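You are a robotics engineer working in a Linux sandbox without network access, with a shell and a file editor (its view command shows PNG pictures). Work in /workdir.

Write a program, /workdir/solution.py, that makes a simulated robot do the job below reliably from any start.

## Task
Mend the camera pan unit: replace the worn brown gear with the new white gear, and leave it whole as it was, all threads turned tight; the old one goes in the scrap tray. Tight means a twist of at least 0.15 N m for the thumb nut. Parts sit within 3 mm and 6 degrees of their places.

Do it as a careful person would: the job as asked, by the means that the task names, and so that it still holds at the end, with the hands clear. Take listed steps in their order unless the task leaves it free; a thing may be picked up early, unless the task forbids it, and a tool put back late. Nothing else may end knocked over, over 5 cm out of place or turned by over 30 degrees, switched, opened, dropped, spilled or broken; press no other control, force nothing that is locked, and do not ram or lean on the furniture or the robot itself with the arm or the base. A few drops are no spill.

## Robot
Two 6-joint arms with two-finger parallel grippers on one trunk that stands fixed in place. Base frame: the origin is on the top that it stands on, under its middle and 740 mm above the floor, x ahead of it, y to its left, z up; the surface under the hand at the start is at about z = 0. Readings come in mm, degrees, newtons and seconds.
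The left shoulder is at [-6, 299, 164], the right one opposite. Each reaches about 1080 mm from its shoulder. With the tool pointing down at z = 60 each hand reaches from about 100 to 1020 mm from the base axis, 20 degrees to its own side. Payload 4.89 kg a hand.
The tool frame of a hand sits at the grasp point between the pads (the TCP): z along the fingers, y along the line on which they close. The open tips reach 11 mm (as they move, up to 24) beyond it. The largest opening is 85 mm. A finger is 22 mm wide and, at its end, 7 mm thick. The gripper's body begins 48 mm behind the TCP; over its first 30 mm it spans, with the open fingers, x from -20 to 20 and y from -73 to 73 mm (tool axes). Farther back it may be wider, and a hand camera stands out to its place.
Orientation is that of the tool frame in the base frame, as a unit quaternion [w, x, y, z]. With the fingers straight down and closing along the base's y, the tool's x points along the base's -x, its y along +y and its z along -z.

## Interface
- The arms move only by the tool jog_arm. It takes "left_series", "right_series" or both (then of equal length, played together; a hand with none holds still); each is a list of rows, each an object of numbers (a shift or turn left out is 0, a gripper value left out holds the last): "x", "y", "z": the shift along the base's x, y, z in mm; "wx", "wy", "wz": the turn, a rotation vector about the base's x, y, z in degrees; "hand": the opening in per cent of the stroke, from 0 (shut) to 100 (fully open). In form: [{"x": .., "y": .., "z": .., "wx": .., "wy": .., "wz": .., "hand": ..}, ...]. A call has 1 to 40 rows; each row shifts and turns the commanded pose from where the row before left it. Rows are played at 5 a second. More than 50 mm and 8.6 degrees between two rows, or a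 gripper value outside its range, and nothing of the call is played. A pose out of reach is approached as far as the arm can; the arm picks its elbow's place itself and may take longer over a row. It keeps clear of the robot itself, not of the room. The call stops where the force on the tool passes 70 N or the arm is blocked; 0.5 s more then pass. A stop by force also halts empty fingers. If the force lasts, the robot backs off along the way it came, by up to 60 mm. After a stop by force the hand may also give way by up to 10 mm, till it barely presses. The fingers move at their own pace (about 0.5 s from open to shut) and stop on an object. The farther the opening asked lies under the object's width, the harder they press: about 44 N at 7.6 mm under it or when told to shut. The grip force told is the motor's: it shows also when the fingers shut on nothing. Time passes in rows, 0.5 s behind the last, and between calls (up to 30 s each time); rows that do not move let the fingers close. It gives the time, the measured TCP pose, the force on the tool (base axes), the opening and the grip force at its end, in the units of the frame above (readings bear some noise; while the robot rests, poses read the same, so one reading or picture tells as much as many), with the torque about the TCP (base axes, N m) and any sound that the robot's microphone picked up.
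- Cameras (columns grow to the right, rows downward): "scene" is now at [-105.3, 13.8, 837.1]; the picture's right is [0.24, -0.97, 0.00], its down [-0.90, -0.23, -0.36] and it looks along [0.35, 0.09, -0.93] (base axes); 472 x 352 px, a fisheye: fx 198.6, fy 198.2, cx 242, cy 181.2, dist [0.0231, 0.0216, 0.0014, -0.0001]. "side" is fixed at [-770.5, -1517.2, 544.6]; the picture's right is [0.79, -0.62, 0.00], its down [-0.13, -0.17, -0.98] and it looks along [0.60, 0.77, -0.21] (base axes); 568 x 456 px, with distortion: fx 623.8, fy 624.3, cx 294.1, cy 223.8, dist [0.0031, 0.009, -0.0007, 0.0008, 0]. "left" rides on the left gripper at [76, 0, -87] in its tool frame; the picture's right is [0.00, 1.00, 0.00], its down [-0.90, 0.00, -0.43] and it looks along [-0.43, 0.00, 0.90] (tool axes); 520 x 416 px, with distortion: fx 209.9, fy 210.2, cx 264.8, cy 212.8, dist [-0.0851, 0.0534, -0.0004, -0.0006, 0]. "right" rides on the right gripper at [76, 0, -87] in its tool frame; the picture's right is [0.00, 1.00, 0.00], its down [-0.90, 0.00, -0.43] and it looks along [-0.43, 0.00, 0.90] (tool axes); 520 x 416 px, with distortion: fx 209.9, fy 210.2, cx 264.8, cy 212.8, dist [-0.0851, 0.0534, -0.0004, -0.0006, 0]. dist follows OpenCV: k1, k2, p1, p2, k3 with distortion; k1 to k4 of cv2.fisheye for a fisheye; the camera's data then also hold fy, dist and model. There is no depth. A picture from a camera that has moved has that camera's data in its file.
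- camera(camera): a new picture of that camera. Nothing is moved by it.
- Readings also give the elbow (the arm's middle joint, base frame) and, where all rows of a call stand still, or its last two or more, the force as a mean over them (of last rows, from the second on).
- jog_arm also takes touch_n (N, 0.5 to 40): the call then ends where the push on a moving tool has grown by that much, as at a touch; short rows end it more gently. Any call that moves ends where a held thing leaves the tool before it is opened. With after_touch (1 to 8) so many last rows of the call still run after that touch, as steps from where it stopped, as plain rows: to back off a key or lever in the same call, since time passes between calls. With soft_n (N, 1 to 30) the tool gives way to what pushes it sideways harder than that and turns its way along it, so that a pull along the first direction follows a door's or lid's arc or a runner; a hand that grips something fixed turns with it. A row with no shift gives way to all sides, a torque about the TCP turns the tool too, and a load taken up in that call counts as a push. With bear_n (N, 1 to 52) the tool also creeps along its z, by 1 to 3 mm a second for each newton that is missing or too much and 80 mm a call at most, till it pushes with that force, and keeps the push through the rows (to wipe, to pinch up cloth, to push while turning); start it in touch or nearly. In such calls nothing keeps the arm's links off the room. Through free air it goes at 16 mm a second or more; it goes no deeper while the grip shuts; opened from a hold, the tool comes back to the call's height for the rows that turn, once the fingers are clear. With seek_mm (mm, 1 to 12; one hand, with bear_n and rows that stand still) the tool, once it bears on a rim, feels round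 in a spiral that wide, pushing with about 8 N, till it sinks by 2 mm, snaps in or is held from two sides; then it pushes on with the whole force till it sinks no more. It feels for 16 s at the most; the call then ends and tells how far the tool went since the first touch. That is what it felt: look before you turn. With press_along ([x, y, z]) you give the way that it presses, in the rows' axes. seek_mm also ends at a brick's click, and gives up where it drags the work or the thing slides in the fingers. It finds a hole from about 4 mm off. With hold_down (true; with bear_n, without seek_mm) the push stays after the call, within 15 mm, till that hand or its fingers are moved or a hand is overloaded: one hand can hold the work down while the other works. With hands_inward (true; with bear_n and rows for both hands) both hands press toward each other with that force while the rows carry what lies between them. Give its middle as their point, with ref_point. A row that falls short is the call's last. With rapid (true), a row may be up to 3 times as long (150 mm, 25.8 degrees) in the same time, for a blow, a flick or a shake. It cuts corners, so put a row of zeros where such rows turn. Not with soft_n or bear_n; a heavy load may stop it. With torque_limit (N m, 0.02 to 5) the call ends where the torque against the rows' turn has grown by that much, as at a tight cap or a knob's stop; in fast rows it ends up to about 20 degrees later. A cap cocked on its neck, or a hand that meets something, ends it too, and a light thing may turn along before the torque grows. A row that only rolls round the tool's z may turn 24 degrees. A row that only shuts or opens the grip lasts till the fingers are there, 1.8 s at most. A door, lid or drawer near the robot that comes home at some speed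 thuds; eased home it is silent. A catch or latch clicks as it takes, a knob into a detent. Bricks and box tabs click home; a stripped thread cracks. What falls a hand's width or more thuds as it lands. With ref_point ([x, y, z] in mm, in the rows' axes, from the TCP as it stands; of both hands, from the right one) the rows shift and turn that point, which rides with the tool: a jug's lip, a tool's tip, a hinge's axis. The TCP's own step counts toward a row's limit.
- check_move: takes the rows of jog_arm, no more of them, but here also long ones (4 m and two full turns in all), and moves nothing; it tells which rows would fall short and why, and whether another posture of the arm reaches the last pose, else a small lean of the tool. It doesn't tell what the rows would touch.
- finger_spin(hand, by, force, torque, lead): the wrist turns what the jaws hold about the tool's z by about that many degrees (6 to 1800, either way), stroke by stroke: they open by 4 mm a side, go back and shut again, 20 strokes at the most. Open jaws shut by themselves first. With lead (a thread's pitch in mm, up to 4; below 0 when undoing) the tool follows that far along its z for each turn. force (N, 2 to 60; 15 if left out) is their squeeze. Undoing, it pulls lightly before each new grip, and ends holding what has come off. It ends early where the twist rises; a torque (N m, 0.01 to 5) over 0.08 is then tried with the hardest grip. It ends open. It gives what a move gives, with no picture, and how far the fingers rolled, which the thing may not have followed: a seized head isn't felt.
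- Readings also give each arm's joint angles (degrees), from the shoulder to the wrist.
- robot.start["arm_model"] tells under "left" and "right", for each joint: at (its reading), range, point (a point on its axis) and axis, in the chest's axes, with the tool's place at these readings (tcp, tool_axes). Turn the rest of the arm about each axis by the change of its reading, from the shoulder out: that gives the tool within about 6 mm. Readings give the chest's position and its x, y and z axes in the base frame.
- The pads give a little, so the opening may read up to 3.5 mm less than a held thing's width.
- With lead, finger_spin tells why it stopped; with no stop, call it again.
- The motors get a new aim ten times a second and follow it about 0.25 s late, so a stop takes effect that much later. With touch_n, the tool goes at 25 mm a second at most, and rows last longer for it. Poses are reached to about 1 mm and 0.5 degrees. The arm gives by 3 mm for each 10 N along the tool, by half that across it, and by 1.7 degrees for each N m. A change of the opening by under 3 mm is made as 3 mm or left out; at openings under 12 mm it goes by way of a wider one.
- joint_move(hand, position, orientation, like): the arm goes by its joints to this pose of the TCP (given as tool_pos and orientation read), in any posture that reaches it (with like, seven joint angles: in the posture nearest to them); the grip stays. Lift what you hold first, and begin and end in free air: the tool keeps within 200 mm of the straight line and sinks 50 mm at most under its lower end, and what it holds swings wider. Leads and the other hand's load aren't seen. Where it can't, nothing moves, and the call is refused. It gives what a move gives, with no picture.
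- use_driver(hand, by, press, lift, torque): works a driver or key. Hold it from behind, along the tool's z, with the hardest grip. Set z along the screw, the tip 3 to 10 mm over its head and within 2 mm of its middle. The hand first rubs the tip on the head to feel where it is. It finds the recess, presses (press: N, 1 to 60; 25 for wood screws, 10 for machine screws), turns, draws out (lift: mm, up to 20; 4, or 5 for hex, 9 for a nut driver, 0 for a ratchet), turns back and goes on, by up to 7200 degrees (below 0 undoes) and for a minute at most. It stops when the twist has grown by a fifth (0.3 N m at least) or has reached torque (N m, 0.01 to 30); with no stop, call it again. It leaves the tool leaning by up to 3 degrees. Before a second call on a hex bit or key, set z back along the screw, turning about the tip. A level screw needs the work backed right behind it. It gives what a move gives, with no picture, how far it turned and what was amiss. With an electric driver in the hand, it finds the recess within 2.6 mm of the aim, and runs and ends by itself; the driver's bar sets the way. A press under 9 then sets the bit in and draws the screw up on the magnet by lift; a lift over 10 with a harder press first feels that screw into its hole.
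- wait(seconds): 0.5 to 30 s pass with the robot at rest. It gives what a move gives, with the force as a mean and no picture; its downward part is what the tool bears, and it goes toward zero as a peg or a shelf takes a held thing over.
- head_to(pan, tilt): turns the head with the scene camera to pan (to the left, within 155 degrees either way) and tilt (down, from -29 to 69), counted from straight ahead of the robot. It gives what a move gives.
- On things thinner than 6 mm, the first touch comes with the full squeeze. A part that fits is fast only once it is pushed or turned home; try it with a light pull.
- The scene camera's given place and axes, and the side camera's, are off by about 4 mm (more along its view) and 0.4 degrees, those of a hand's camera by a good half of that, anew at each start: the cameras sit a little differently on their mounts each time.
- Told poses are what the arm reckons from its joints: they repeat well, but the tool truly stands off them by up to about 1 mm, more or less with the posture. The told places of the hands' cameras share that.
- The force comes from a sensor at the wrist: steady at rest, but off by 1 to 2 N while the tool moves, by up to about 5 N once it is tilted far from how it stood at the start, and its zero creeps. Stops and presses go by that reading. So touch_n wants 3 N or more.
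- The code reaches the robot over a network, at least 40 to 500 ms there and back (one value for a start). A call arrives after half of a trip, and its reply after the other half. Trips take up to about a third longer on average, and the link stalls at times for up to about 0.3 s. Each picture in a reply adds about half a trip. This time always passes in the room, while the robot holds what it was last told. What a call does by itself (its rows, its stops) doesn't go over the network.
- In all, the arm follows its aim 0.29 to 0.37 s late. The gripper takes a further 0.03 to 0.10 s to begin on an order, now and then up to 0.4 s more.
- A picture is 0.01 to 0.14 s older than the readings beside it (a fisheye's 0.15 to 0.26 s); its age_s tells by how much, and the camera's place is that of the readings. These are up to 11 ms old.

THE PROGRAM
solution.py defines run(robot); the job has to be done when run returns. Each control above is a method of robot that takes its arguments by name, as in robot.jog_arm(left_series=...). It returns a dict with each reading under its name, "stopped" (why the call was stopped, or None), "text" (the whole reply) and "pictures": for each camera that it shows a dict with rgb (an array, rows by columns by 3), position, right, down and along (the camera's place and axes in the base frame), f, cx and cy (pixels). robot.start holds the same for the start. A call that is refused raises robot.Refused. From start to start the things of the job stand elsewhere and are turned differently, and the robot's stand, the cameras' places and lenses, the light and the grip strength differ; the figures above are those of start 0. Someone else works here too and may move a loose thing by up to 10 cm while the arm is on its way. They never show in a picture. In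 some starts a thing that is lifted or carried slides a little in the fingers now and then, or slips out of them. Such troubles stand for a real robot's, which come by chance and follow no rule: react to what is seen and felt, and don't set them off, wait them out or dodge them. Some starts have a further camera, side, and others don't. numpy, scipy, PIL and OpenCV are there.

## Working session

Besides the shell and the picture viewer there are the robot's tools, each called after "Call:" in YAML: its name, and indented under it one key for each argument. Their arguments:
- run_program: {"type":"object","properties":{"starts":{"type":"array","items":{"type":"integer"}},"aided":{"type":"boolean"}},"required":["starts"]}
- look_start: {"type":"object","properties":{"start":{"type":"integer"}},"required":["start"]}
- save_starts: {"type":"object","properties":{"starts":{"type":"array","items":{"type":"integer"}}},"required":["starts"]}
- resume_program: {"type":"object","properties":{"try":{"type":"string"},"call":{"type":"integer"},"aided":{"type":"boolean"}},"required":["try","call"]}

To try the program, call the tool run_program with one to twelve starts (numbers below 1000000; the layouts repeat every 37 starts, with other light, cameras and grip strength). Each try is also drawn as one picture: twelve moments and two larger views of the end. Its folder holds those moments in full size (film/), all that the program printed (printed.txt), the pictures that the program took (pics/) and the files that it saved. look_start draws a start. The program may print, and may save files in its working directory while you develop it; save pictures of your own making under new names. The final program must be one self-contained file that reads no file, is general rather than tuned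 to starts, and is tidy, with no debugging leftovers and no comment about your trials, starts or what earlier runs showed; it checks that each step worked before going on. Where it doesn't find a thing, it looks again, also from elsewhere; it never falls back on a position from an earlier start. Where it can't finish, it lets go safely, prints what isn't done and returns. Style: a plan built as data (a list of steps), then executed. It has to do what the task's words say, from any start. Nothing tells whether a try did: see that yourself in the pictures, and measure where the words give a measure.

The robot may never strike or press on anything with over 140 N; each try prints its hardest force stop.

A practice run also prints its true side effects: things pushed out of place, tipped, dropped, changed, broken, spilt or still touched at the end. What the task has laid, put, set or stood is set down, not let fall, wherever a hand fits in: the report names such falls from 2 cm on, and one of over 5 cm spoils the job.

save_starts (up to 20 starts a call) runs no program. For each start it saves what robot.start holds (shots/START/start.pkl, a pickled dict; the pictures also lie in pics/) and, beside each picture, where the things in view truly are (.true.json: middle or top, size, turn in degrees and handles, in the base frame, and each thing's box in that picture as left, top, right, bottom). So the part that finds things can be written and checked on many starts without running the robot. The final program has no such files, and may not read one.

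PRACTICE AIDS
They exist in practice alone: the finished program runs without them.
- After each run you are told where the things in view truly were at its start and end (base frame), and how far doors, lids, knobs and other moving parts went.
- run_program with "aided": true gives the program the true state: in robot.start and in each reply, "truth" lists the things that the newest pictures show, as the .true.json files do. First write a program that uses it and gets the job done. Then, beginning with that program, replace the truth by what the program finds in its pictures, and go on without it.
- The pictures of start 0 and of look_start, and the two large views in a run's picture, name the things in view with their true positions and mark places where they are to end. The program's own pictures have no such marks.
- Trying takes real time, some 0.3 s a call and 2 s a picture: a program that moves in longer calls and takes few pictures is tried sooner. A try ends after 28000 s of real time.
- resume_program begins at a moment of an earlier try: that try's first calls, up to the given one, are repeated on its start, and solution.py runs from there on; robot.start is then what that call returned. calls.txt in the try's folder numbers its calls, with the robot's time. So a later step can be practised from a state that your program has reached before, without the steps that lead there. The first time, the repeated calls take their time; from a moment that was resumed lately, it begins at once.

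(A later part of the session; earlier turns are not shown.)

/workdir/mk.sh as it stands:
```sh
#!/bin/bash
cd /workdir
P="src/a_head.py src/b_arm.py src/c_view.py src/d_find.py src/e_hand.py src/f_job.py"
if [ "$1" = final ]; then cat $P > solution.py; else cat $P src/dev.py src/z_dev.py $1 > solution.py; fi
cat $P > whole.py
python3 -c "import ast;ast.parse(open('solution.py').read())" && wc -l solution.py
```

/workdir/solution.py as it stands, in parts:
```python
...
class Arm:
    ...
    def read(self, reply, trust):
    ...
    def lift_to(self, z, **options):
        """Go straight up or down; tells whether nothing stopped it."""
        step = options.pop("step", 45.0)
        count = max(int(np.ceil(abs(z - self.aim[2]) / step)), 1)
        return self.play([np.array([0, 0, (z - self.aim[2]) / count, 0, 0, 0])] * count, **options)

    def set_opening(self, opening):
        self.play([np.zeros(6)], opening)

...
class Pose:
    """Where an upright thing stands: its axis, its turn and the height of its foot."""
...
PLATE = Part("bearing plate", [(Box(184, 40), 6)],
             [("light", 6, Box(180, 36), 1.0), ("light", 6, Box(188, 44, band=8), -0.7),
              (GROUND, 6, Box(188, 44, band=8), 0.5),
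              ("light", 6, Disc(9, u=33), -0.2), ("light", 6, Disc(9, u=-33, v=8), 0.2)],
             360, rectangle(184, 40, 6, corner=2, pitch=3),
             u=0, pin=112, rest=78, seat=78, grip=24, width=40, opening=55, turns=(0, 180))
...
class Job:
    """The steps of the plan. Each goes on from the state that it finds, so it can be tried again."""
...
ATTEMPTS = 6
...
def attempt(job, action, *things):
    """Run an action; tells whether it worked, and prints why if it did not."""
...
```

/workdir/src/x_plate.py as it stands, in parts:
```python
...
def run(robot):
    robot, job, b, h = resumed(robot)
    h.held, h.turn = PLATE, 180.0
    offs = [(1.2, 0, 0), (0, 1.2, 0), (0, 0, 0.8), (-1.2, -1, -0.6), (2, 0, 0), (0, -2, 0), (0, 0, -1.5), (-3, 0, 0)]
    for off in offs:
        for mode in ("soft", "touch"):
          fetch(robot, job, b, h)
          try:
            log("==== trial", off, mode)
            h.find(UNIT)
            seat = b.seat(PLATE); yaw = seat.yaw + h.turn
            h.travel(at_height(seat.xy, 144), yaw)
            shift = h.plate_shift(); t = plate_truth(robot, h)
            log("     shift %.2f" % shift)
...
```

```bash
cd /workdir && cat src/e_hand.py src/f_job.py
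```

```text
# ----------------------------------------------------------------------------------------- hands

TRAVEL = 185.0      # height of the TCP at which hand and load pass over the unit
FINGERS = 24.5      # how far the fingertips reach beyond the TCP


class Hand(Arm):
    """An arm with its camera and with what it holds, which keeps clear of the things on the bench."""

    def __init__(self, robot, side, bench):
        super().__init__(robot, side)
        self.bench = bench
        self.mount, self.calibrated = np.zeros(7), False
        self.held, self.turn = None, 0.0
        self.view = None

    # Keeping clear

    def discs(self, points, yaws, part=None, turns=0.0):
        """Wrist, hand and load at these poses, as upright discs: x, y, radius and height of the bottom."""
        tips = (part.opening if part else self.width) / 2 + 4
        hand = [(0, 0, 45, 48), (-78, 0, 30, 60), (0, 0, 55, 130)]
        for side in (-1, 1):
            hand += [(0, side * tips, 12, -FINGERS), (0, side * (tips + 16), 18, 8), (0, side * 55, 20, 30)]
        wrist = [(-100, 0, 50, 195), (-100, self.sign * 127, 55, 190)]
        groups = [(hand, yaws), (wrist, self.heading(points))]
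        if part:
            groups.append(([(*disc, -part.grip) for disc in part.blocks[0][0].discs], yaws - turns))
        placed = []
        for group, angles in groups:
            group = np.array(group, float)
            xy = points[..., None, :2] + turned(group[:, :2], np.asarray(angles)[..., None])
            bottom = points[..., None, 2] + group[:, 3]
            placed.append(np.stack([xy[..., 0], xy[..., 1], group[:, 2] + 0 * bottom, bottom], -1))
        return np.concatenate(placed, -2)

    def choose(self, points, yaws, costs, room, roomy=20.0):
        """The index of the cheapest of these poses that has room and is within reach."""
        usable = (room > 2) & self.spans(points) & (np.abs(self.twist(points, yaws)) < self.TWIST_LIMIT)
        order = np.argsort(costs + 10 * np.maximum(roomy - room, 0), kind="stable")
        for i in order[usable[order]][:16]:
            if self.reaches([(at_height(points[i], max(points[i][2], TRAVEL)), yaws[i]), (points[i], yaws[i])]):
                return i
        raise OutOfReach(f"the {self.side} hand has no room or reach")

    def swing(self, points, yaws):
        """How far the wrist has to turn to get to these poses."""
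        return np.abs(self.twist(points, yaws) - self.twist(self.aim, self.yaw))

    def rise(self):
        if self.pos[2] < TRAVEL - 20 and not self.lift_to(TRAVEL, step=30):
            self.check_load()
            raise Trouble("the hand was stopped as it rose")

    def travel(self, point, yaw, opening=None):
        """Go up, across and down to a pose, by way of a detour where the straight line is not free."""
        self.rise()
        start, end = self.aim, at_height(point, max(point[2], TRAVEL))
        twists = self.twist(start, self.yaw), self.twist(end, yaw)
        detours = np.array([(x, y, z, twist) for x in range(140, 381, 60) for y in range(-300, 301, 100)
                            for z in (TRAVEL, 330) for twist in twists], float)
        vias = np.vstack([[*(start + end) / 2, np.mean(twists)], detours])
        paths = np.concatenate([np.linspace([*start, twists[0]], vias, 12, axis=1),
                                np.linspace(vias, [*end, twists[1]], 12, axis=1)], 1)
        points = paths[..., :3]
        room = self.bench.room(self.discs(points, self.heading(points) + paths[..., 3], self.held, self.turn))
        costs = (np.linalg.norm(np.diff(points, axis=1), axis=-1).sum(1)
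                 + 20 * np.maximum(12 - room, 0).sum(1) + 200 * (~self.spans(points)).sum(1))
        via = vias[costs.argmin()]
        stops = [(via[:3], self.heading(via[:3]) + via[3])] if costs.argmin() else []
        stops += [(end, yaw)] if point[2] < TRAVEL - 15 else []
        for stop in stops + [(point, yaw)]:
            if not self.move(*stop, opening):
                self.check_load()
                raise OutOfReach(f"the {self.side} hand did not get where it was sent")
        self.check_load()

    def retire(self):
        self.rise()
        self.travel(np.array([200.0, 100.0 * self.sign, 420.0]), -60.0 * self.sign)
        self.rest()

    # Looking

    def picture(self):
        self.view = HandView(self.robot.camera(camera=self.side)["pictures"][self.side], self.pos, self.mount)
        return self.view

    def look(self, thing, pose, height, shun=None):
        """Take a picture with the camera over a thing: across it if it is long, and not from the side `shun`."""
        turns, offsets = (grid.ravel() for grid in np.meshgrid(np.arange(0.0, 360, 30), [76.0, 30.0, -20.0]))
        yaws = pose.yaw + turns
        points = at_height(pose.xy + offsets[:, None] * along(yaws), height)
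        costs = 2 * (76 - offsets) + 0.1 * self.swing(points, yaws)
        if thing in (UNIT, PLATE):
            costs += 300 * (turns % 180 != 90)
        if shun is not None:
            costs += 500 * (np.abs(wrap(yaws - shun)) < 100)
        i = self.choose(points, yaws, costs, self.bench.room(self.discs(points, yaws, self.held, self.turn)), 12.0)
        self.travel(points[i], yaws[i])
        return self.picture()

    def find(self, thing):
        """Measure where a thing stands; if it is not where it was, look from higher up and from other sides."""
        pose, misses = self.bench.poses[thing], 0
        for _ in range(8):
            near = TRAVEL - 10 if thing is UNIT or thing.outline is None else 135.0
            height, shun = [(near, None), (280.0, None), (280.0, self.yaw), (380.0, self.yaw)][misses]
            view = self.look(thing, pose, height, shun)
            seen = self.bench.recognise(view, thing, pose)
            if seen and (thing.outline is None or misses or np.linalg.norm(seen.xy - pose.xy) > 20):
                pose, misses = seen, 0
                self.bench.poses[thing] = pose
                if thing.outline is None:
                    return pose
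                continue
            if seen:
                if isinstance(thing, Part):
                    seen = replace(seen, z=self.floor_under(view, thing, seen))
                measured, share = fit_outline(view, thing, seen)
                if share > 0.45:
                    self.bench.poses[thing] = measured
                    return measured
            misses += 1
            if misses == 4:
                break
        raise Trouble(f"the {thing.name} is not to be found")

    def floor_under(self, view, part, pose):
        """The height of what a part stands on; if that is a tray, the tray is placed afresh as well."""
        around = replace(part.blocks[0][0], band=14)
        for thing, colour in ((SPARES_TRAY, "blue"), (SCRAP_TRAY, "red")):
            if colour_share(view, colour, around, 0.0, pose) > 0.5:
                self.bench.poses[thing] = self.bench.recognise(view, thing, self.bench.poses[thing]) or pose
                return TRAY_FLOOR
        return 0.0

    def calibrate(self):
        """Work out how the camera sits on the hand from pictures of the housing taken from all sides."""
        pose = self.bench.poses[UNIT]
        views = []
        for shun in (None, self.yaw, None):
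            views.append(self.look(UNIT, pose, 290.0, shun))
            seen = self.bench.recognise(views[-1], UNIT, pose)
            if seen:
                break
        else:
            raise Trouble("the pan unit is not to be found")
        self.bench.poses[UNIT] = pose = fit_outline(views[-1], UNIT, seen, 6.0)[0]
        views = views[-1:]
        stands = [(90, -40), (90, 40), (-90, -40), (-90, 40), (0, -26), (180, 26)]
        stands = [(pose.place([u, 0, TRAVEL - 10]) + at_height(76 * along(pose.yaw + turn), 0), pose.yaw + turn)
                  for turn, u in stands]
        for point, yaw in sorted(stands, key=lambda stand: self.twist(*stand)):
            try:
                self.choose(point[None], np.array([yaw]), 0.0, self.bench.room(self.discs(point[None], [yaw])) - 6)
            except OutOfReach:
                continue
            self.travel(point, yaw)
            views.append(self.picture())
        if len(views) < 4:
            raise OutOfReach(f"the {self.side} hand cannot look at the unit from enough sides")
        self.mount, self.bench.poses[UNIT] = fit_mount(views, UNIT, pose)
        self.calibrated = True

    # Handling

    def check_load(self):
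        """Notice a part that has left the fingers; it will be looked for below the hand."""
        part = self.held
        if part and self.width < part.width - 4:
            self.held = None
            self.bench.lose(part, Pose(*self.pos[:2], self.yaw - self.turn))
            raise Trouble(f"the {part.name} slipped out of the fingers")

    def plate_shift(self):
        """How far ahead of the TCP the middle of the held plate is, measured on its end under the camera."""
        view, centred = self.picture(), Pose(*self.pos[:2], self.yaw, self.pos[2] - PLATE.grip)
        end = replace(PLATE, outline=PLATE.outline[PLATE.outline[:, 3] < -0.5])
        beyond = misfit(view, *find_edges(view, end, centred, 9.0), centred)
        return -np.median(beyond) if len(beyond) > 3 else 0.0

    def feel_down(self, z, step=2.0):
        """Go down to a height, or until the hand or its load touches something; tells whether it did."""
        return not self.lift_to(z, step=step, touch_n=3.5)

    def feel_top(self, part):
        """Touch a part on the unit with shut fingers, to make sure that it is all the way down."""
        top = part.seat + part.height + FINGERS
        self.lift_to(top + 16)
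        self.set_opening(0.0)
        home = self.feel_down(top - 4, step=1.5) and abs(self.pos[2] - top) < 2.0
        self.rise()
        if not home:
            raise Trouble(f"the {part.name} is not down in its place")

    def straddle(self, part, pose, on_pin):
        """Bring the open fingers down on both sides of a part, turned as they will have to be on the unit."""
        yaw = pose.yaw if part.period else self.bench.poses[UNIT].yaw
        turns = np.array(part.turns if on_pin or part.period else np.arange(0, 360, 20), float)
        points, yaws = np.tile(pose.place([0, 0, part.grip]), (len(turns), 1)), yaw + turns
        costs = 0.1 * self.swing(points, yaws)
        if part.fit != "thread":
            costs += 0.3 * np.abs(wrap(2 * turns))
        ignore = [part, UNIT, *self.bench.seated] if on_pin else [part]
        i = self.choose(points, yaws, costs, self.bench.room(self.discs(points, yaws, part, turns), ignore))
        top = max(pose.z + part.height, part.pin * on_pin)
        self.travel(at_height(pose.xy, top + FINGERS + 8), yaws[i], part.opening)
        self.picture()
        self.move(points[i], yaws[i], step=4.0, touch_n=5.0)
        if self.pos[2] > points[i][2] + 1.5:
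            raise Trouble(f"the fingers met something on their way down to the {part.name}")
        self.turn = turns[i]

    def grip(self, part):
        self.set_opening(0.0)
        if abs(self.width - part.width) > 2.5:
            raise Trouble(f"the fingers did not close on the {part.name}")
        self.held = part

    def let_go(self):
        self.set_opening(self.held.opening)
        self.held = None


# --------------------------------------------------------------------------------------- the job

TIGHTENING_TORQUE = 0.25
THREAD_PITCH = 1.0
SLIDE = 12.0        # how much lower than it was gripped a part may have come to sit in the fingers


class Job:
    """The steps of the plan. Each goes on from the state that it finds, so it can be tried again."""

    def __init__(self, robot):
        self.robot, self.bench = robot, Bench()
        self.hands = [Hand(robot, side, self.bench) for side in ("left", "right")]
        self.hand = None
        self.remover = {}
        self.balked = set()
        self.surveys = []

    # Steps

    def survey(self):
        """Fold the arms away and find the things on the bench; each new attempt adds other views."""
        pan, twist = [(0, 0), (25, 50), (-25, -50)][len(self.surveys) // 3 % 3]
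        for hand in sorted(self.hands, key=lambda hand: hand.radius(hand.pos)):
            if hand.pos[2] < 500:
                hand.move(at_height(hand.pos, 520.0), hand.yaw, hand.STROKE)
            hand.rest(twist)
        self.robot.head_to(pan=pan, tilt=69)
        self.surveys += [View(self.robot.camera(camera=name)["pictures"][name]) for name in ("scene", "left", "right")]
        self.bench.survey(self.surveys)

    def take_off(self, part):
        """Take a part off the unit and stand it on a free spot of the mat."""
        hand = self.engage(part, [self.bench.seat(other) for other in self.bench.seated])
        if part in self.bench.seated | self.bench.fallen_on_pin:
            self.take(part)
            self.park()
        else:
            hand.find(part)

    def scrap(self, part):
        """Take a part off the unit and stand it in the scrap tray."""
        hand = self.engage(part, [self.bench.poses[SCRAP_TRAY]])
        tray = hand.find(SCRAP_TRAY)
        self.take(part)
        spots = tray.place(at_height(list(itertools.product((0, -25, 25), (0, -18, 18))), TRAY_FLOOR))
        self.set_down(spots, np.linalg.norm(spots[:, :2] - tray.xy, axis=1))
        pose = hand.find(part)
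        if pose.z != TRAY_FLOOR or Box(100, 80).distance(self.bench.poses[SCRAP_TRAY].local(pose.xy)) > 0:
            raise Trouble(f"the {part.name} is not in the scrap tray")

    def put_on(self, part):
        """Fetch a part, fit it on its pin and see that it is there."""
        hand = self.engage(part, [self.bench.seat(part)])
        if part not in self.bench.seated:
            hand.find(UNIT)
            self.take(part)
            self.fit(part)
        hand.find(UNIT)
        colours, z, area, _ = part.pattern[0]
        if colour_share(hand.view, colours, area, z, self.bench.seat(part)) < 0.4:
            self.bench.seated.remove(part)
            self.bench.lose(part, replace(self.bench.seat(part), z=0.0))
            raise Trouble(f"the {part.name} is not to be seen on its pin")

    def tighten(self, nut):
        """Run a nut down its stud until it is tight, and feel that it has come all the way down."""
        hand = self.engage(nut, [])
        hand.find(UNIT)
        hand.straddle(nut, replace(self.bench.seat(nut), z=nut.rest - 1), on_pin=True)
        for _ in range(6):
            hand.spin(by=1800, lead=THREAD_PITCH, torque=TIGHTENING_TORQUE, force=15)
            if hand.stopped:
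                break
        if "torque asked for" not in (hand.stopped or ""):
            raise Trouble(f"the {nut.name} did not come tight")
        hand.feel_top(nut)

    def withdraw(self):
        if self.hand:
            self.hand.retire()
            self.hand = None

    # What the steps are made of

    def engage(self, part, goals):
        """Put the hand to work that is best placed to take a part and to get to the goals."""
        def merit(hand):
            takes = hand.spans(self.bench.place_of(part).xy) and (hand, part) not in self.balked
            others = sum(hand.spans(self.bench.poses[thing].xy) for thing in (SPARES_TRAY, SCRAP_TRAY))
            return (takes, all(hand.spans(goal.xy) for goal in goals), hand is self.remover.get(part),
                    hand is self.hand, others, hand.radius(self.bench.poses[UNIT].xy))

        hand = max(self.hands, key=merit)
        if hand is not self.hand:
            self.withdraw()
            self.hand = hand
            hand.move(np.array([200.0, 100.0 * hand.sign, 420.0]), -60.0 * hand.sign)
        if not hand.calibrated:
            hand.calibrate()
        return hand

    def take(self, part):
        """Pick a part up from the bench, or take it off its pin."""
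        hand, bench = self.hand, self.bench
        on_pin = part in bench.seated | bench.fallen_on_pin
        pose = hand.find(UNIT if on_pin else part)
        if on_pin:
            pose = replace(bench.seat(part), z=part.seat if part in bench.seated else part.rest)
        bench.fallen_on_pin.discard(part)
        hand.straddle(part, pose, on_pin)
        if on_pin and part.fit == "thread":
            for _ in range(6):
                hand.spin(by=-1800, lead=-THREAD_PITCH, torque=0.6, force=20)
                if hand.stopped:
                    break
            if "come off" not in (hand.stopped or ""):
                raise Trouble(f"the {part.name} did not come off its stud")
        hand.grip(part)
        bench.seated.discard(part)
        bench.poses.pop(part, None)
        if on_pin:
            self.remover[part] = hand
            hand.lift_to(part.pin + part.grip + 3, step=4.0)
        hand.check_load()
        hand.rise()

    def park(self):
        """Stand the held part on bare mat near the unit, within reach of both arms if that can be."""
        spots = at_height(Chart((260, 0), 340, 20).points.reshape(-1, 2), 0.0)
        spots = spots[(spots[:, 0] > 70) & (self.bench.chart.value(self.bench.bare, spots) > 25)]
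        costs = np.linalg.norm(spots[:, :2] - self.bench.poses[UNIT].xy, axis=1)
        for hand in self.hands:
            costs += np.maximum(300 - hand.radius(spots), 0) * 3
        self.set_down(spots, costs, on_mat=True)

    def set_down(self, spots, costs, on_mat=False):
        """Set the held part down on the best of these spots."""
        hand, bench, part = self.hand, self.bench, self.hand.held
        turns = np.arange(0.0, 360, 30)
        points = np.repeat(spots + [0, 0, part.grip], len(turns), axis=0)
        yaws = hand.yaw + np.tile(turns, len(spots))
        discs = hand.discs(points, yaws, part, hand.turn)
        room = bench.room(discs)
        if on_mat:
            gaps = np.maximum(bench.chart.value(bench.bare, discs) - discs[..., 2], discs[..., 3] - 20)
            room = np.minimum(room, gaps.min(-1) + 5)
        i = hand.choose(points, yaws, np.repeat(costs, len(turns)) + 0.2 * hand.swing(points, yaws), room, 30.0)
        hand.travel(points[i] + [0, 0, 28], yaws[i])
        touched = hand.feel_down(points[i][2] - 8, step=3.0)
        hand.check_load()
        if not touched or hand.pos[2] > points[i][2] + SLIDE:
            bench.bare[np.linalg.norm(bench.chart.points - points[i][:2], axis=-1) < 50] = 0.0
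            raise Trouble(f"the {part.name} did not meet the ground where it should")
        bench.poses[part] = Pose(*hand.pos[:2], hand.yaw - hand.turn, points[i][2] - part.grip)
        hand.let_go()
        hand.rise()

    def fit(self, part):
        """Slide the held part down its pin; snap it home if it is a push fit."""
        hand, bench = self.hand, self.bench
        seat = bench.seat(part)
        turns = np.array([hand.turn] if part.period else part.turns, float)
        points, yaws = np.tile(seat.place([0, 0, part.grip]), (len(turns), 1)), seat.yaw + turns
        costs = 0.1 * hand.swing(points, yaws) + (part.fit != "thread") * np.abs(wrap(turns - hand.turn))
        i = hand.choose(points, yaws, costs, bench.room(hand.discs(points, yaws, part, turns), [UNIT, *bench.seated]))
        on_tip, resting = part.pin + part.grip, part.rest + part.grip
        hand.travel(at_height(seat.xy, on_tip + SLIDE + 4), yaws[i])
        hand.picture()
        shift = hand.plate_shift() if part is PLATE else 0.0
        hand.move(at_height(seat.xy - shift * along(yaws[i]), on_tip + SLIDE), yaws[i], within=0.8)
        for _ in range(5):
            touched = hand.feel_down(resting - 6, step=1.0 if part is PLATE else 1.5)
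            hand.check_load()
            if hand.pos[2] < resting + 2:
                break
            if part is PLATE or hand.pos[2] < on_tip - 4:
                hand.press(4, rows=10, soft_n=1)
            else:
                hand.press(5, seek_mm=4)
        hand.check_load()
        home = touched and hand.pos[2] < resting + 2
        if home and part.fit == "snap":
            hand.press(20, rows=12)
            if hand.pos[2] > part.seat + part.grip + 2:
                hand.press(22, seek_mm=3)
            hand.check_load()
            home = hand.pos[2] < part.seat + part.grip + 2
        if touched and (home or hand.pos[2] < on_tip - 4):
            hand.let_go()
            if home:
                bench.seated.add(part)
            else:
                bench.lose(part, replace(seat, z=0.0))
        if not home:
            raise Trouble(f"the {part.name} does not go down its pin")
        hand.rise()

    def recover(self):
        """After a mishap: get the hand free and up, with any load stood on the mat."""
        hand = self.hand
        if hand is None:
            return
        if hand.held:
            hand.lift_to(max(hand.pos[2], TRAVEL), step=5.0)
            hand.check_load()
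            self.park()
        else:
            if hand.width < 50:
                hand.set_opening(hand.width + 14)
            hand.rise()


PLAN = [
    (Job.survey,),
    (Job.take_off, STUDY_CAMERA),
    (Job.take_off, OUTPUT_NUT),
    (Job.take_off, MOTOR_NUT),
    (Job.take_off, PLATE),
    (Job.take_off, SPACER),
    (Job.take_off, BRASS_GEAR),
    (Job.take_off, BLUE_GEAR),
    (Job.scrap, WORN_GEAR),
    (Job.put_on, NEW_GEAR),
    (Job.put_on, BLUE_GEAR),
    (Job.put_on, BRASS_GEAR),
    (Job.put_on, SPACER),
    (Job.put_on, PLATE),
    (Job.put_on, MOTOR_NUT),
    (Job.tighten, MOTOR_NUT),
    (Job.put_on, OUTPUT_NUT),
    (Job.tighten, OUTPUT_NUT),
    (Job.put_on, STUDY_CAMERA),
    (Job.withdraw,),
]
ATTEMPTS = 6


def describe(step):
    action, *things = step
    return " ".join([action.__name__.replace("_", " "), *(f"the {thing.name}" for thing in things)])


def attempt(job, action, *things):
    """Run an action; tells whether it worked, and prints why if it did not."""
    try:
        action(job, *things)
        return True
    except (Trouble, job.robot.Refused) as trouble:
        print(f"{describe((action, *things))}: {trouble}")
        if isinstance(trouble, OutOfReach):
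            job.balked.update((job.hand, thing) for thing in things)
        return False


def run(robot):
    job = Job(robot)
    for number, step in enumerate(PLAN):
        for _ in range(ATTEMPTS):
            if attempt(job, *step):
                break
            any(attempt(job, Job.recover) for _ in range(ATTEMPTS))
        else:
            attempt(job, Job.withdraw)
            print("Not done:", "; ".join(map(describe, PLAN[number:-1])))
            return
    print("The worn gear is in the scrap tray, and the unit is whole again with the new gear in it.")
```

```bash
cd /workdir && cat src/dev.py src/z_dev.py src/x_base.py src/x_end.py lg.sh; cat layouts.txt | head -60
```

```text
# ---- development only
import pickle as _pickle


def log(*a):
    with open('log.txt', 'a') as f:
        print(*a, file=f)


class Logged:
    """Wraps the robot: prints each call in short and saves each picture with readings and truth."""

    def __init__(self, robot):
        self._r, self.start, self.Refused = robot, robot.start, robot.Refused
        self.last, self.n, self.tag, self.truth, self.known = robot.start, 0, "", [], {}

    def _line(self, name, kw, o):
        side = kw.get("hand") or ("left" if "left_series" in kw else "right")
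        skip = ("t:", "left_", "right_", "chest", "head", "left joints", "right joints")
        ex = " | ".join(l for l in o["text"].split("\n") if not l.startswith(skip))
        ex = ex.replace("the force on the tool changed by as much as was asked; the commanded pose now lies on the row's line, as far along as the tool got", "TOUCH")
        ex = ex.replace("; the commanded pose is now the measured one", "")
        opt = {k: v for k, v in kw.items() if not k.endswith("series") and k != "hand"}
        q = o[side + "_orientation"]; R = Rotation.from_quat([q[1], q[2], q[3], q[0]]).as_matrix()
        log("  #%d %.0fs %s %s %s yaw %.1f F%s M%s w%.1f %s %s" % (self.n, o["t"], name, side[0], o[side + "_tool_pos"], np.degrees(np.arctan2(-R[1, 0], -R[0, 0])),
              o[side + "_wrist_force"], o[side + "_moment"], o[side + "_grip_width"], opt or "", ex))

    def __getattr__(self, name):
        def call(**kw):
            o = getattr(self._r, name)(**kw)
            self.n += 1
            if name == "camera":
                p = dict(o["pictures"][kw["camera"]]); p["png"] = cv2.imencode(".png", p.pop("rgb"))[1]
                self.truth = o.get("truth", [])
                for t in self.truth:
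                    self.known[t["name"]] = t
                r = {k: v for k, v in self.last.items() if k not in ("pictures", "truth", "arm_model")}
                _pickle.dump((p, r, self.truth, kw["camera"]), open("p%03d_%s.pkl" % (self.n, self.tag.replace(" ", "-")), "wb"))
                log("  #%d picture %s %s" % (self.n, kw["camera"], self.tag))
            elif name == "check_move":
                if "fall short" in o["text"]:
                    log("  #%d check: %s" % (self.n, o["text"][:140].replace("\n", " ")))
            else:
                self.last = o
                if name in ("jog_arm", "finger_spin"):
                    self._line(name[:4], kw, o)
            return o
        return call

    def tell(self, *names):
        for t in self.truth:
            if any(n in t["name"] for n in names):
                log("     T", t["name"], t.get("centre") or t.get("top"), t.get("yaw"), t.get("tilt"), t.get("foot_top_z"))


def _wrap(cls, name, show=lambda self, a, r: r):
    f = getattr(cls, name)
    @functools.wraps(f)
    def g(self, *a, **k):
        ns = " ".join(x.name for x in a if isinstance(x, Thing))
        if cls is Job:
            log("==", name, ns)
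        rob = getattr(self, "robot", None)
        if rob is not None and name in ("find", "straddle", "fit", "calibrate", "survey"):
            rob.tag = name + "-" + ns
        try:
            r = f(self, *a, **k)
        except Exception as e:
            log("  !!", name, ns, repr(e))
            if name == "find":
                rob.tell(ns.replace("new ", "").split(" at ")[0])
            raise
        if cls is not Job:
            log("   >", name, ns, show(self, a, r))
            if name == "find":
                rob.tell(*{"pan unit": ["housing"]}.get(ns, [ns.replace("new ", "").split(" at ")[0]]))
        return r
    setattr(cls, name, g)


def _p(p):
    return p and "(%.2f %.2f yaw %.2f z %.1f)" % (p.x, p.y, wrap(p.yaw), p.z)


for _n in ("survey", "take_off", "scrap", "put_on", "tighten", "withdraw", "recover", "take", "fit", "park"):
    _wrap(Job, _n)
_wrap(Hand, "find", lambda s, a, r: _p(r))
_wrap(Hand, "straddle", lambda s, a, r: s.turn)
_wrap(Hand, "plate_shift")
_wrap(Hand, "calibrate", lambda s, a, r: (s.side, s.mount.round(2).tolist(), _p(s.bench.poses[UNIT])))
_wrap(Bench, "survey", lambda s, a, r: [(t.name, _p(p)) for t, p in s.poses.items()])
_fo, _match = fit_outline, Chart.match


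def fit_outline(*a, **k):
    r = _fo(*a, **k); log("     outline", _p(r[0]), "share %.2f" % r[1]); return r


def _m(self, *a, **k):
    r = _match(self, *a, **k); log("     match", _p(r[0]), "score %.2f" % r[1]); return r


_cs = colour_share


def colour_share(*a):
    r = _cs(*a); log("     share", a[1], "%.2f" % r); return r


Chart.match = _m
PLAN = [(getattr(Job, s[0].__name__), *s[1:]) for s in PLAN]
_run = run


def run(robot):
    _run(Logged(robot))


NUTS = [(180, 80), (260, 100)]

def resumed(robot):
    robot = Logged(robot)
    if "arm_model" not in robot.start:
        robot.start = dict(robot.start, arm_model={"left": {"point": [[60, 420]]}, "right": {"point": [[60, -420]]}})
    job = Job(robot); b = job.bench
    L, R = job.hands
    R.mount = np.array([-2.6, 0.8, -4.0, -0.24, -0.29, 0.32, -0.3]); L.mount = np.array([2.26, 0.12, -5.85, 0.40, 0.26, -0.01, -0.12])
    L.calibrated = R.calibrated = True
    b.bare = np.full(b.chart.points.shape[:2], 100.0) * (np.abs(b.chart.points - [260, -60]).max(-1) < 200)
    b.seated = {NEW_GEAR, BLUE_GEAR, BRASS_GEAR, SPACER}
    b.poses.update({UNIT: Pose(165.2, -80.5, -59.75), LEAFLET: Pose(382, 3, -93), SPARES_TRAY: Pose(189, 235, -129), SCRAP_TRAY: Pose(349, -318, -90),
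                    STUDY_CAMERA: Pose(259, -20, -60), MOTOR_NUT: Pose(*NUTS[0]), OUTPUT_NUT: Pose(*NUTS[1])})
    job.hand = R
    return robot, job, b, R


def plate_truth(robot, h):
    t = robot.known["bearing plate"]
    u = robot.known["pan unit housing"]
    log("     T plate", t["centre"], t["yaw"], "tilt", t["tilt"], t["foot_top_z"], "unit", u["centre"], u["yaw"])
    return t



NUTS = [(180, 80), (260, 100)]

def resumed(robot):
    robot = Logged(robot)
    if "arm_model" not in robot.start:
        robot.start = dict(robot.start, arm_model={"left": {"point": [[60, 420]]}, "right": {"point": [[60, -420]]}})
    job = Job(robot); b = job.bench
    L, R = job.hands
    R.mount = np.array([-2.6, 0.8, -4.0, -0.24, -0.29, 0.32, -0.3]); L.mount = np.array([2.26, 0.12, -5.85, 0.40, 0.26, -0.01, -0.12])
    L.calibrated = R.calibrated = True
    b.bare = np.full(b.chart.points.shape[:2], 100.0) * (np.abs(b.chart.points - [260, -60]).max(-1) < 200)
    b.seated = {NEW_GEAR, BLUE_GEAR, BRASS_GEAR, SPACER}
    b.poses.update({UNIT: Pose(165.2, -80.5, -59.75), LEAFLET: Pose(382, 3, -93), SPARES_TRAY: Pose(189, 235, -129), SCRAP_TRAY: Pose(349, -318, -90),
                    STUDY_CAMERA: Pose(259, -20, -60), MOTOR_NUT: Pose(*NUTS[0]), OUTPUT_NUT: Pose(*NUTS[1])})
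    job.hand = R
    return robot, job, b, R


def plate_truth(robot, h):
    t = robot.known["bearing plate"]
    u = robot.known["pan unit housing"]
    log("     T plate", t["centre"], t["yaw"], "tilt", t["tilt"], t["foot_top_z"], "unit", u["centre"], u["yaw"])
    return t


def run(robot):
    robot, job, b, h = resumed(robot)
    h.set_opening(55); h.lift_to(185)
    b.poses[PLATE] = Pose(280, -200, -120)
    for step in PLAN[13:]:
        for _ in range(ATTEMPTS):
            if attempt(job, *step):
                break
            any(attempt(job, Job.recover) for _ in range(ATTEMPTS))
        else:
            return
#!/bin/bash
# compact log view: lg.sh dir from-pattern nlines
grep -v "^  #[0-9]* picture" $1/log.txt | awk -v p="$2" 'index($0,p){f=1} f' | sed -e 's/stopped in row \([0-9]*\) ([a-z]* hand): /S\1 /; s/ M\[[^]]*\]//; s/jog_ //; s/the commanded pose.*//' | cut -c1-${4:-190} | head -${3:-100}
LAY=[[167.0, -79.0, -59.0, 189.0, 235.0, 349.0, -318.0], [261.0, 128.0, -129.0, 200.0, 379.0, 203.0, -135.0], [146.0, -116.0, -104.0, 133.0, 127.0, 286.0, -430.0], [192.0, -149.0, -34.0, 174.0, 156.0, 227.0, -394.0], [234.0, 0.0, -87.0, 223.0, 213.0, 149.0, -265.0], [176.0, -38.0, -24.0, 116.0, 250.0, 253.0, -361.0], [216.0, 53.0, -130.0, 172.0, 253.0, 162.0, -242.0], [206.0, 24.0, -27.0, 107.0, 270.0, 196.0, -388.0], [248.0, -164.0, -110.0, 181.0, 235.0, 253.0, -381.0], [168.0, 31.0, -112.0, 248.0, 320.0, 163.0, -269.0], [199.0, 105.0, -62.0, 190.0, 360.0, 108.0, -289.0], [243.0, 72.0, -109.0, 287.0, 286.0, 253.0, -167.0], [211.0, -89.0, -113.0, 305.0, 303.0, 217.0, -365.0], [245.0, -33.0, -113.0, 141.0, 206.0, 200.0, -249.0], [161.0, -58.0, -33.0, 173.0, 223.0, 217.0, -249.0], [193.0, 34.0, -91.0, 208.0, 227.0, 330.0, -328.0], [256.0, -56.0, 104.0, 22.0, -232.0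, 65.0, 169.0], [182.0, -89.0, -141.0, 213.0, 152.0, 245.0, -386.0], [175.0, -37.0, -114.0, 192.0, 221.0, 250.0, -335.0], [160.0, 66.0, -61.0, 233.0, 320.0, 213.0, -143.0], [180.0, 4.0, 8.0, 152.0, -175.0, 15.0, 177.0], [178.0, 75.0, -164.0, 189.0, 253.0, 227.0, -192.0], [243.0, -62.0, -138.0, 119.0, 226.0, 251.0, -252.0], [314.0, 18.0, -82.0, 318.0, 254.0, 191.0, -207.0], [139.0, -37.0, -79.0, 141.0, 226.0, 238.0, -289.0], [248.0, -112.0, -38.0, 228.0, 160.0, 249.0, -440.0], [157.0, 22.0, -79.0, 327.0, 304.0, 179.0, -195.0], [164.0, -52.0, -138.0, 135.0, 264.0, 275.0, -350.0], [185.0, 87.0, -98.0, 358.0, 254.0, 207.0, -273.0], [229.0, -50.0, -68.0, 121.0, 256.0, 230.0, -276.0], [193.0, -234.0, -128.0, 295.0, 178.0, 225.0, -444.0], [153.0, -3.0, -48.0, 292.0, 311.0, 356.0, -352.0], [286.0, 86.0, -93.0, 140.0, 212.0, 191.0, -130.0], [265.0, 54.0, -64.0, 221.0, 278.0, 235.0, -202.0], [151.0, 55.0, -70.0, 205.0, 279.0, 159.0, -214.0], [152.0, -128.0, -20.0, 310.0, 199.0, 260.0, -389.0], [171.0, 109.0, -147.0, 234.0, 355.0, 283.0, -325.0]]
```

```bash
cd /workdir && python3 - <<'E'
s=open('src/x_end.py').read()
s=s.replace("""    h.set_opening(55); h.lift_to(185)
    b.poses[PLATE] = Pose(280, -200, -120)
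""","""    h.held, h.turn = PLATE, 180.0
    job.remover = {PLATE: h}
    any(attempt(job, Job.recover) for _ in range(ATTEMPTS))
""")
open('src/x_end.py','w').write(s)
E
./mk.sh src/x_end.py; tail -20 solution.py; ./lg.sh runs/020_start0 "#405" 16
```

```text
1283 solution.py

def plate_truth(robot, h):
    t = robot.known["bearing plate"]
    u = robot.known["pan unit housing"]
    log("     T plate", t["centre"], t["yaw"], "tilt", t["tilt"], t["foot_top_z"], "unit", u["centre"], u["yaw"])
    return t


def run(robot):
    robot, job, b, h = resumed(robot)
    h.held, h.turn = PLATE, 180.0
    job.remover = {PLATE: h}
    any(attempt(job, Job.recover) for _ in range(ATTEMPTS))
    for step in PLAN[13:]:
        for _ in range(ATTEMPTS):
            if attempt(job, *step):
                break
            any(attempt(job, Job.recover) for _ in range(ATTEMPTS))
        else:
            return
  #405 965s r [200.1, -98.8, 420.6] yaw 59.9 F[-0.4, 1.2, 0.6] w28.1  
== take bearing plate
  #407 969s r [345.6, -237.3, 184.8] yaw -30.1 F[-0.3, 0.7, 0.8] w28.1  
  #408 970s r [345.9, -237.0, 134.6] yaw -30.2 F[-1.1, 0.9, -0.1] w28.1  
     match (279.90 -200.20 yaw -120.00 z 0.0) score 0.93
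     outline (280.07 -200.33 yaw -119.67 z 0.0) share 0.92
   > find bearing plate (280.07 -200.33 yaw -119.67 z 0.0)
     T bearing plate [280.0, -201.0, 3.0] -120.0 0 [0.0, 6.0]
  #411 972s r [345.4, -237.0, 184.8] yaw -30.2 F[-1.2, 0.7, -0.1] w28.1  
  #412 976s r [281.1, -199.4, 184.7] yaw 60.5 F[-0.4, 0.8, 0.5] w55.1  
  #413 977s r [280.0, -199.6, 38.4] yaw 60.4 F[0.0, 1.4, 0.6] w55.1  
  #414 979s r [280.3, -199.4, 23.8] yaw 60.4 F[-1.1, 0.5, 0.5] w55.1 {'touch_n': 5.0} 
  #415 981s r [280.4, -199.4, 23.8] yaw 60.4 F[-1.2, -0.1, 1.5] w40.0  
  #416 983s r [279.9, -199.7, 184.8] yaw 60.4 F[-0.6, 0.5, -0.6] w40.0  
== fit bearing plate
  #418 988s r [100.0, -117.6, 174.5] yaw -150.3 F[-0.6, 0.3, 0.3] w40.0  
```

Call:
resume_program:
  try: "020_start0"
  call: 416
  aided: true

```text
start 0: the program ran to its end; ended at 1740 s after 320 calls; force stops 0; side effects: none; picture: runs/025_start0/film.png
truly, at the start (base frame, mm): pan unit housing middle [167.0, -79.0, 48.0], turned -59.0 degrees; white gear middle [189.0, 235.0, 15.0], turned -129.0 degrees; blue gear middle [168.0, -81.0, 65.0], turned -59.0 degrees; brass output gear middle [184.0, -108.0, 87.0], turned -59.0 degrees; bearing plate middle [167.0, -79.0, 81.0], turned -59.0 degrees; thumb nut middle [128.0, -12.0, 92.0], turned -59.0 degrees; study camera middle [179.0, -111.0, 123.0], turned -59.0 degrees; worn brown gear middle [153.0, -56.0, 57.0], turned -59.0 degrees; pan scrap top [349.0, -318.0, 4.0], turned -90.0 degrees; pan unit leaflet middle [482.0, -2.0, 133.0], turned -93.0 degrees; scrap tray middle [349.0, -318.0, 9.0], turned -90.0 degrees
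truly, at the end (base frame, mm): pan unit housing middle [164.0, -85.0, 48.0], turned -60.0 degrees; white gear middle [150.0, -62.0, 57.0], turned 128.0 degrees; blue gear middle [165.0, -86.0, 65.0], turned -81.0 degrees; brass output gear middle [180.0, -113.0, 87.0], turned -59.0 degrees; bearing plate middle [164.0, -84.0, 80.0], turned -60.0 degrees; thumb nut middle [203.0, -152.0, 92.0], turned 16.0 degrees; study camera middle [254.0, -45.0, 22.0], turned -59.0 degrees; worn brown gear middle [350.0, -317.0, 15.0], turned -141.0 degrees; pan scrap top [349.0, -318.0, 4.0], turned -90.0 degrees; pan unit leaflet middle [482.0, -2.0, 133.0], turned -93.0 degrees; plate rest middle [45.0, -190.0, 9.0], turned -90.0 degrees; spares tray middle [189.0, 235.0, 9.0], turned -129.0 degrees; scrap tray middle [349.0, -318.0, 9.0], turned -90.0 degrees
put on the thumb nut at the motor end: the thumb nut at the motor end does not go down its pin
put on the study camera: the study camera does not go down its pin
put on the study camera: the study camera does not go down its pin
put on the study camera: the study camera does not go down its pin
put on the study camera: the study camera does not go down its pin
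put on the study camera: the study camera does not go down its pin
put on the study camera: the study camera does not go down its pin
```

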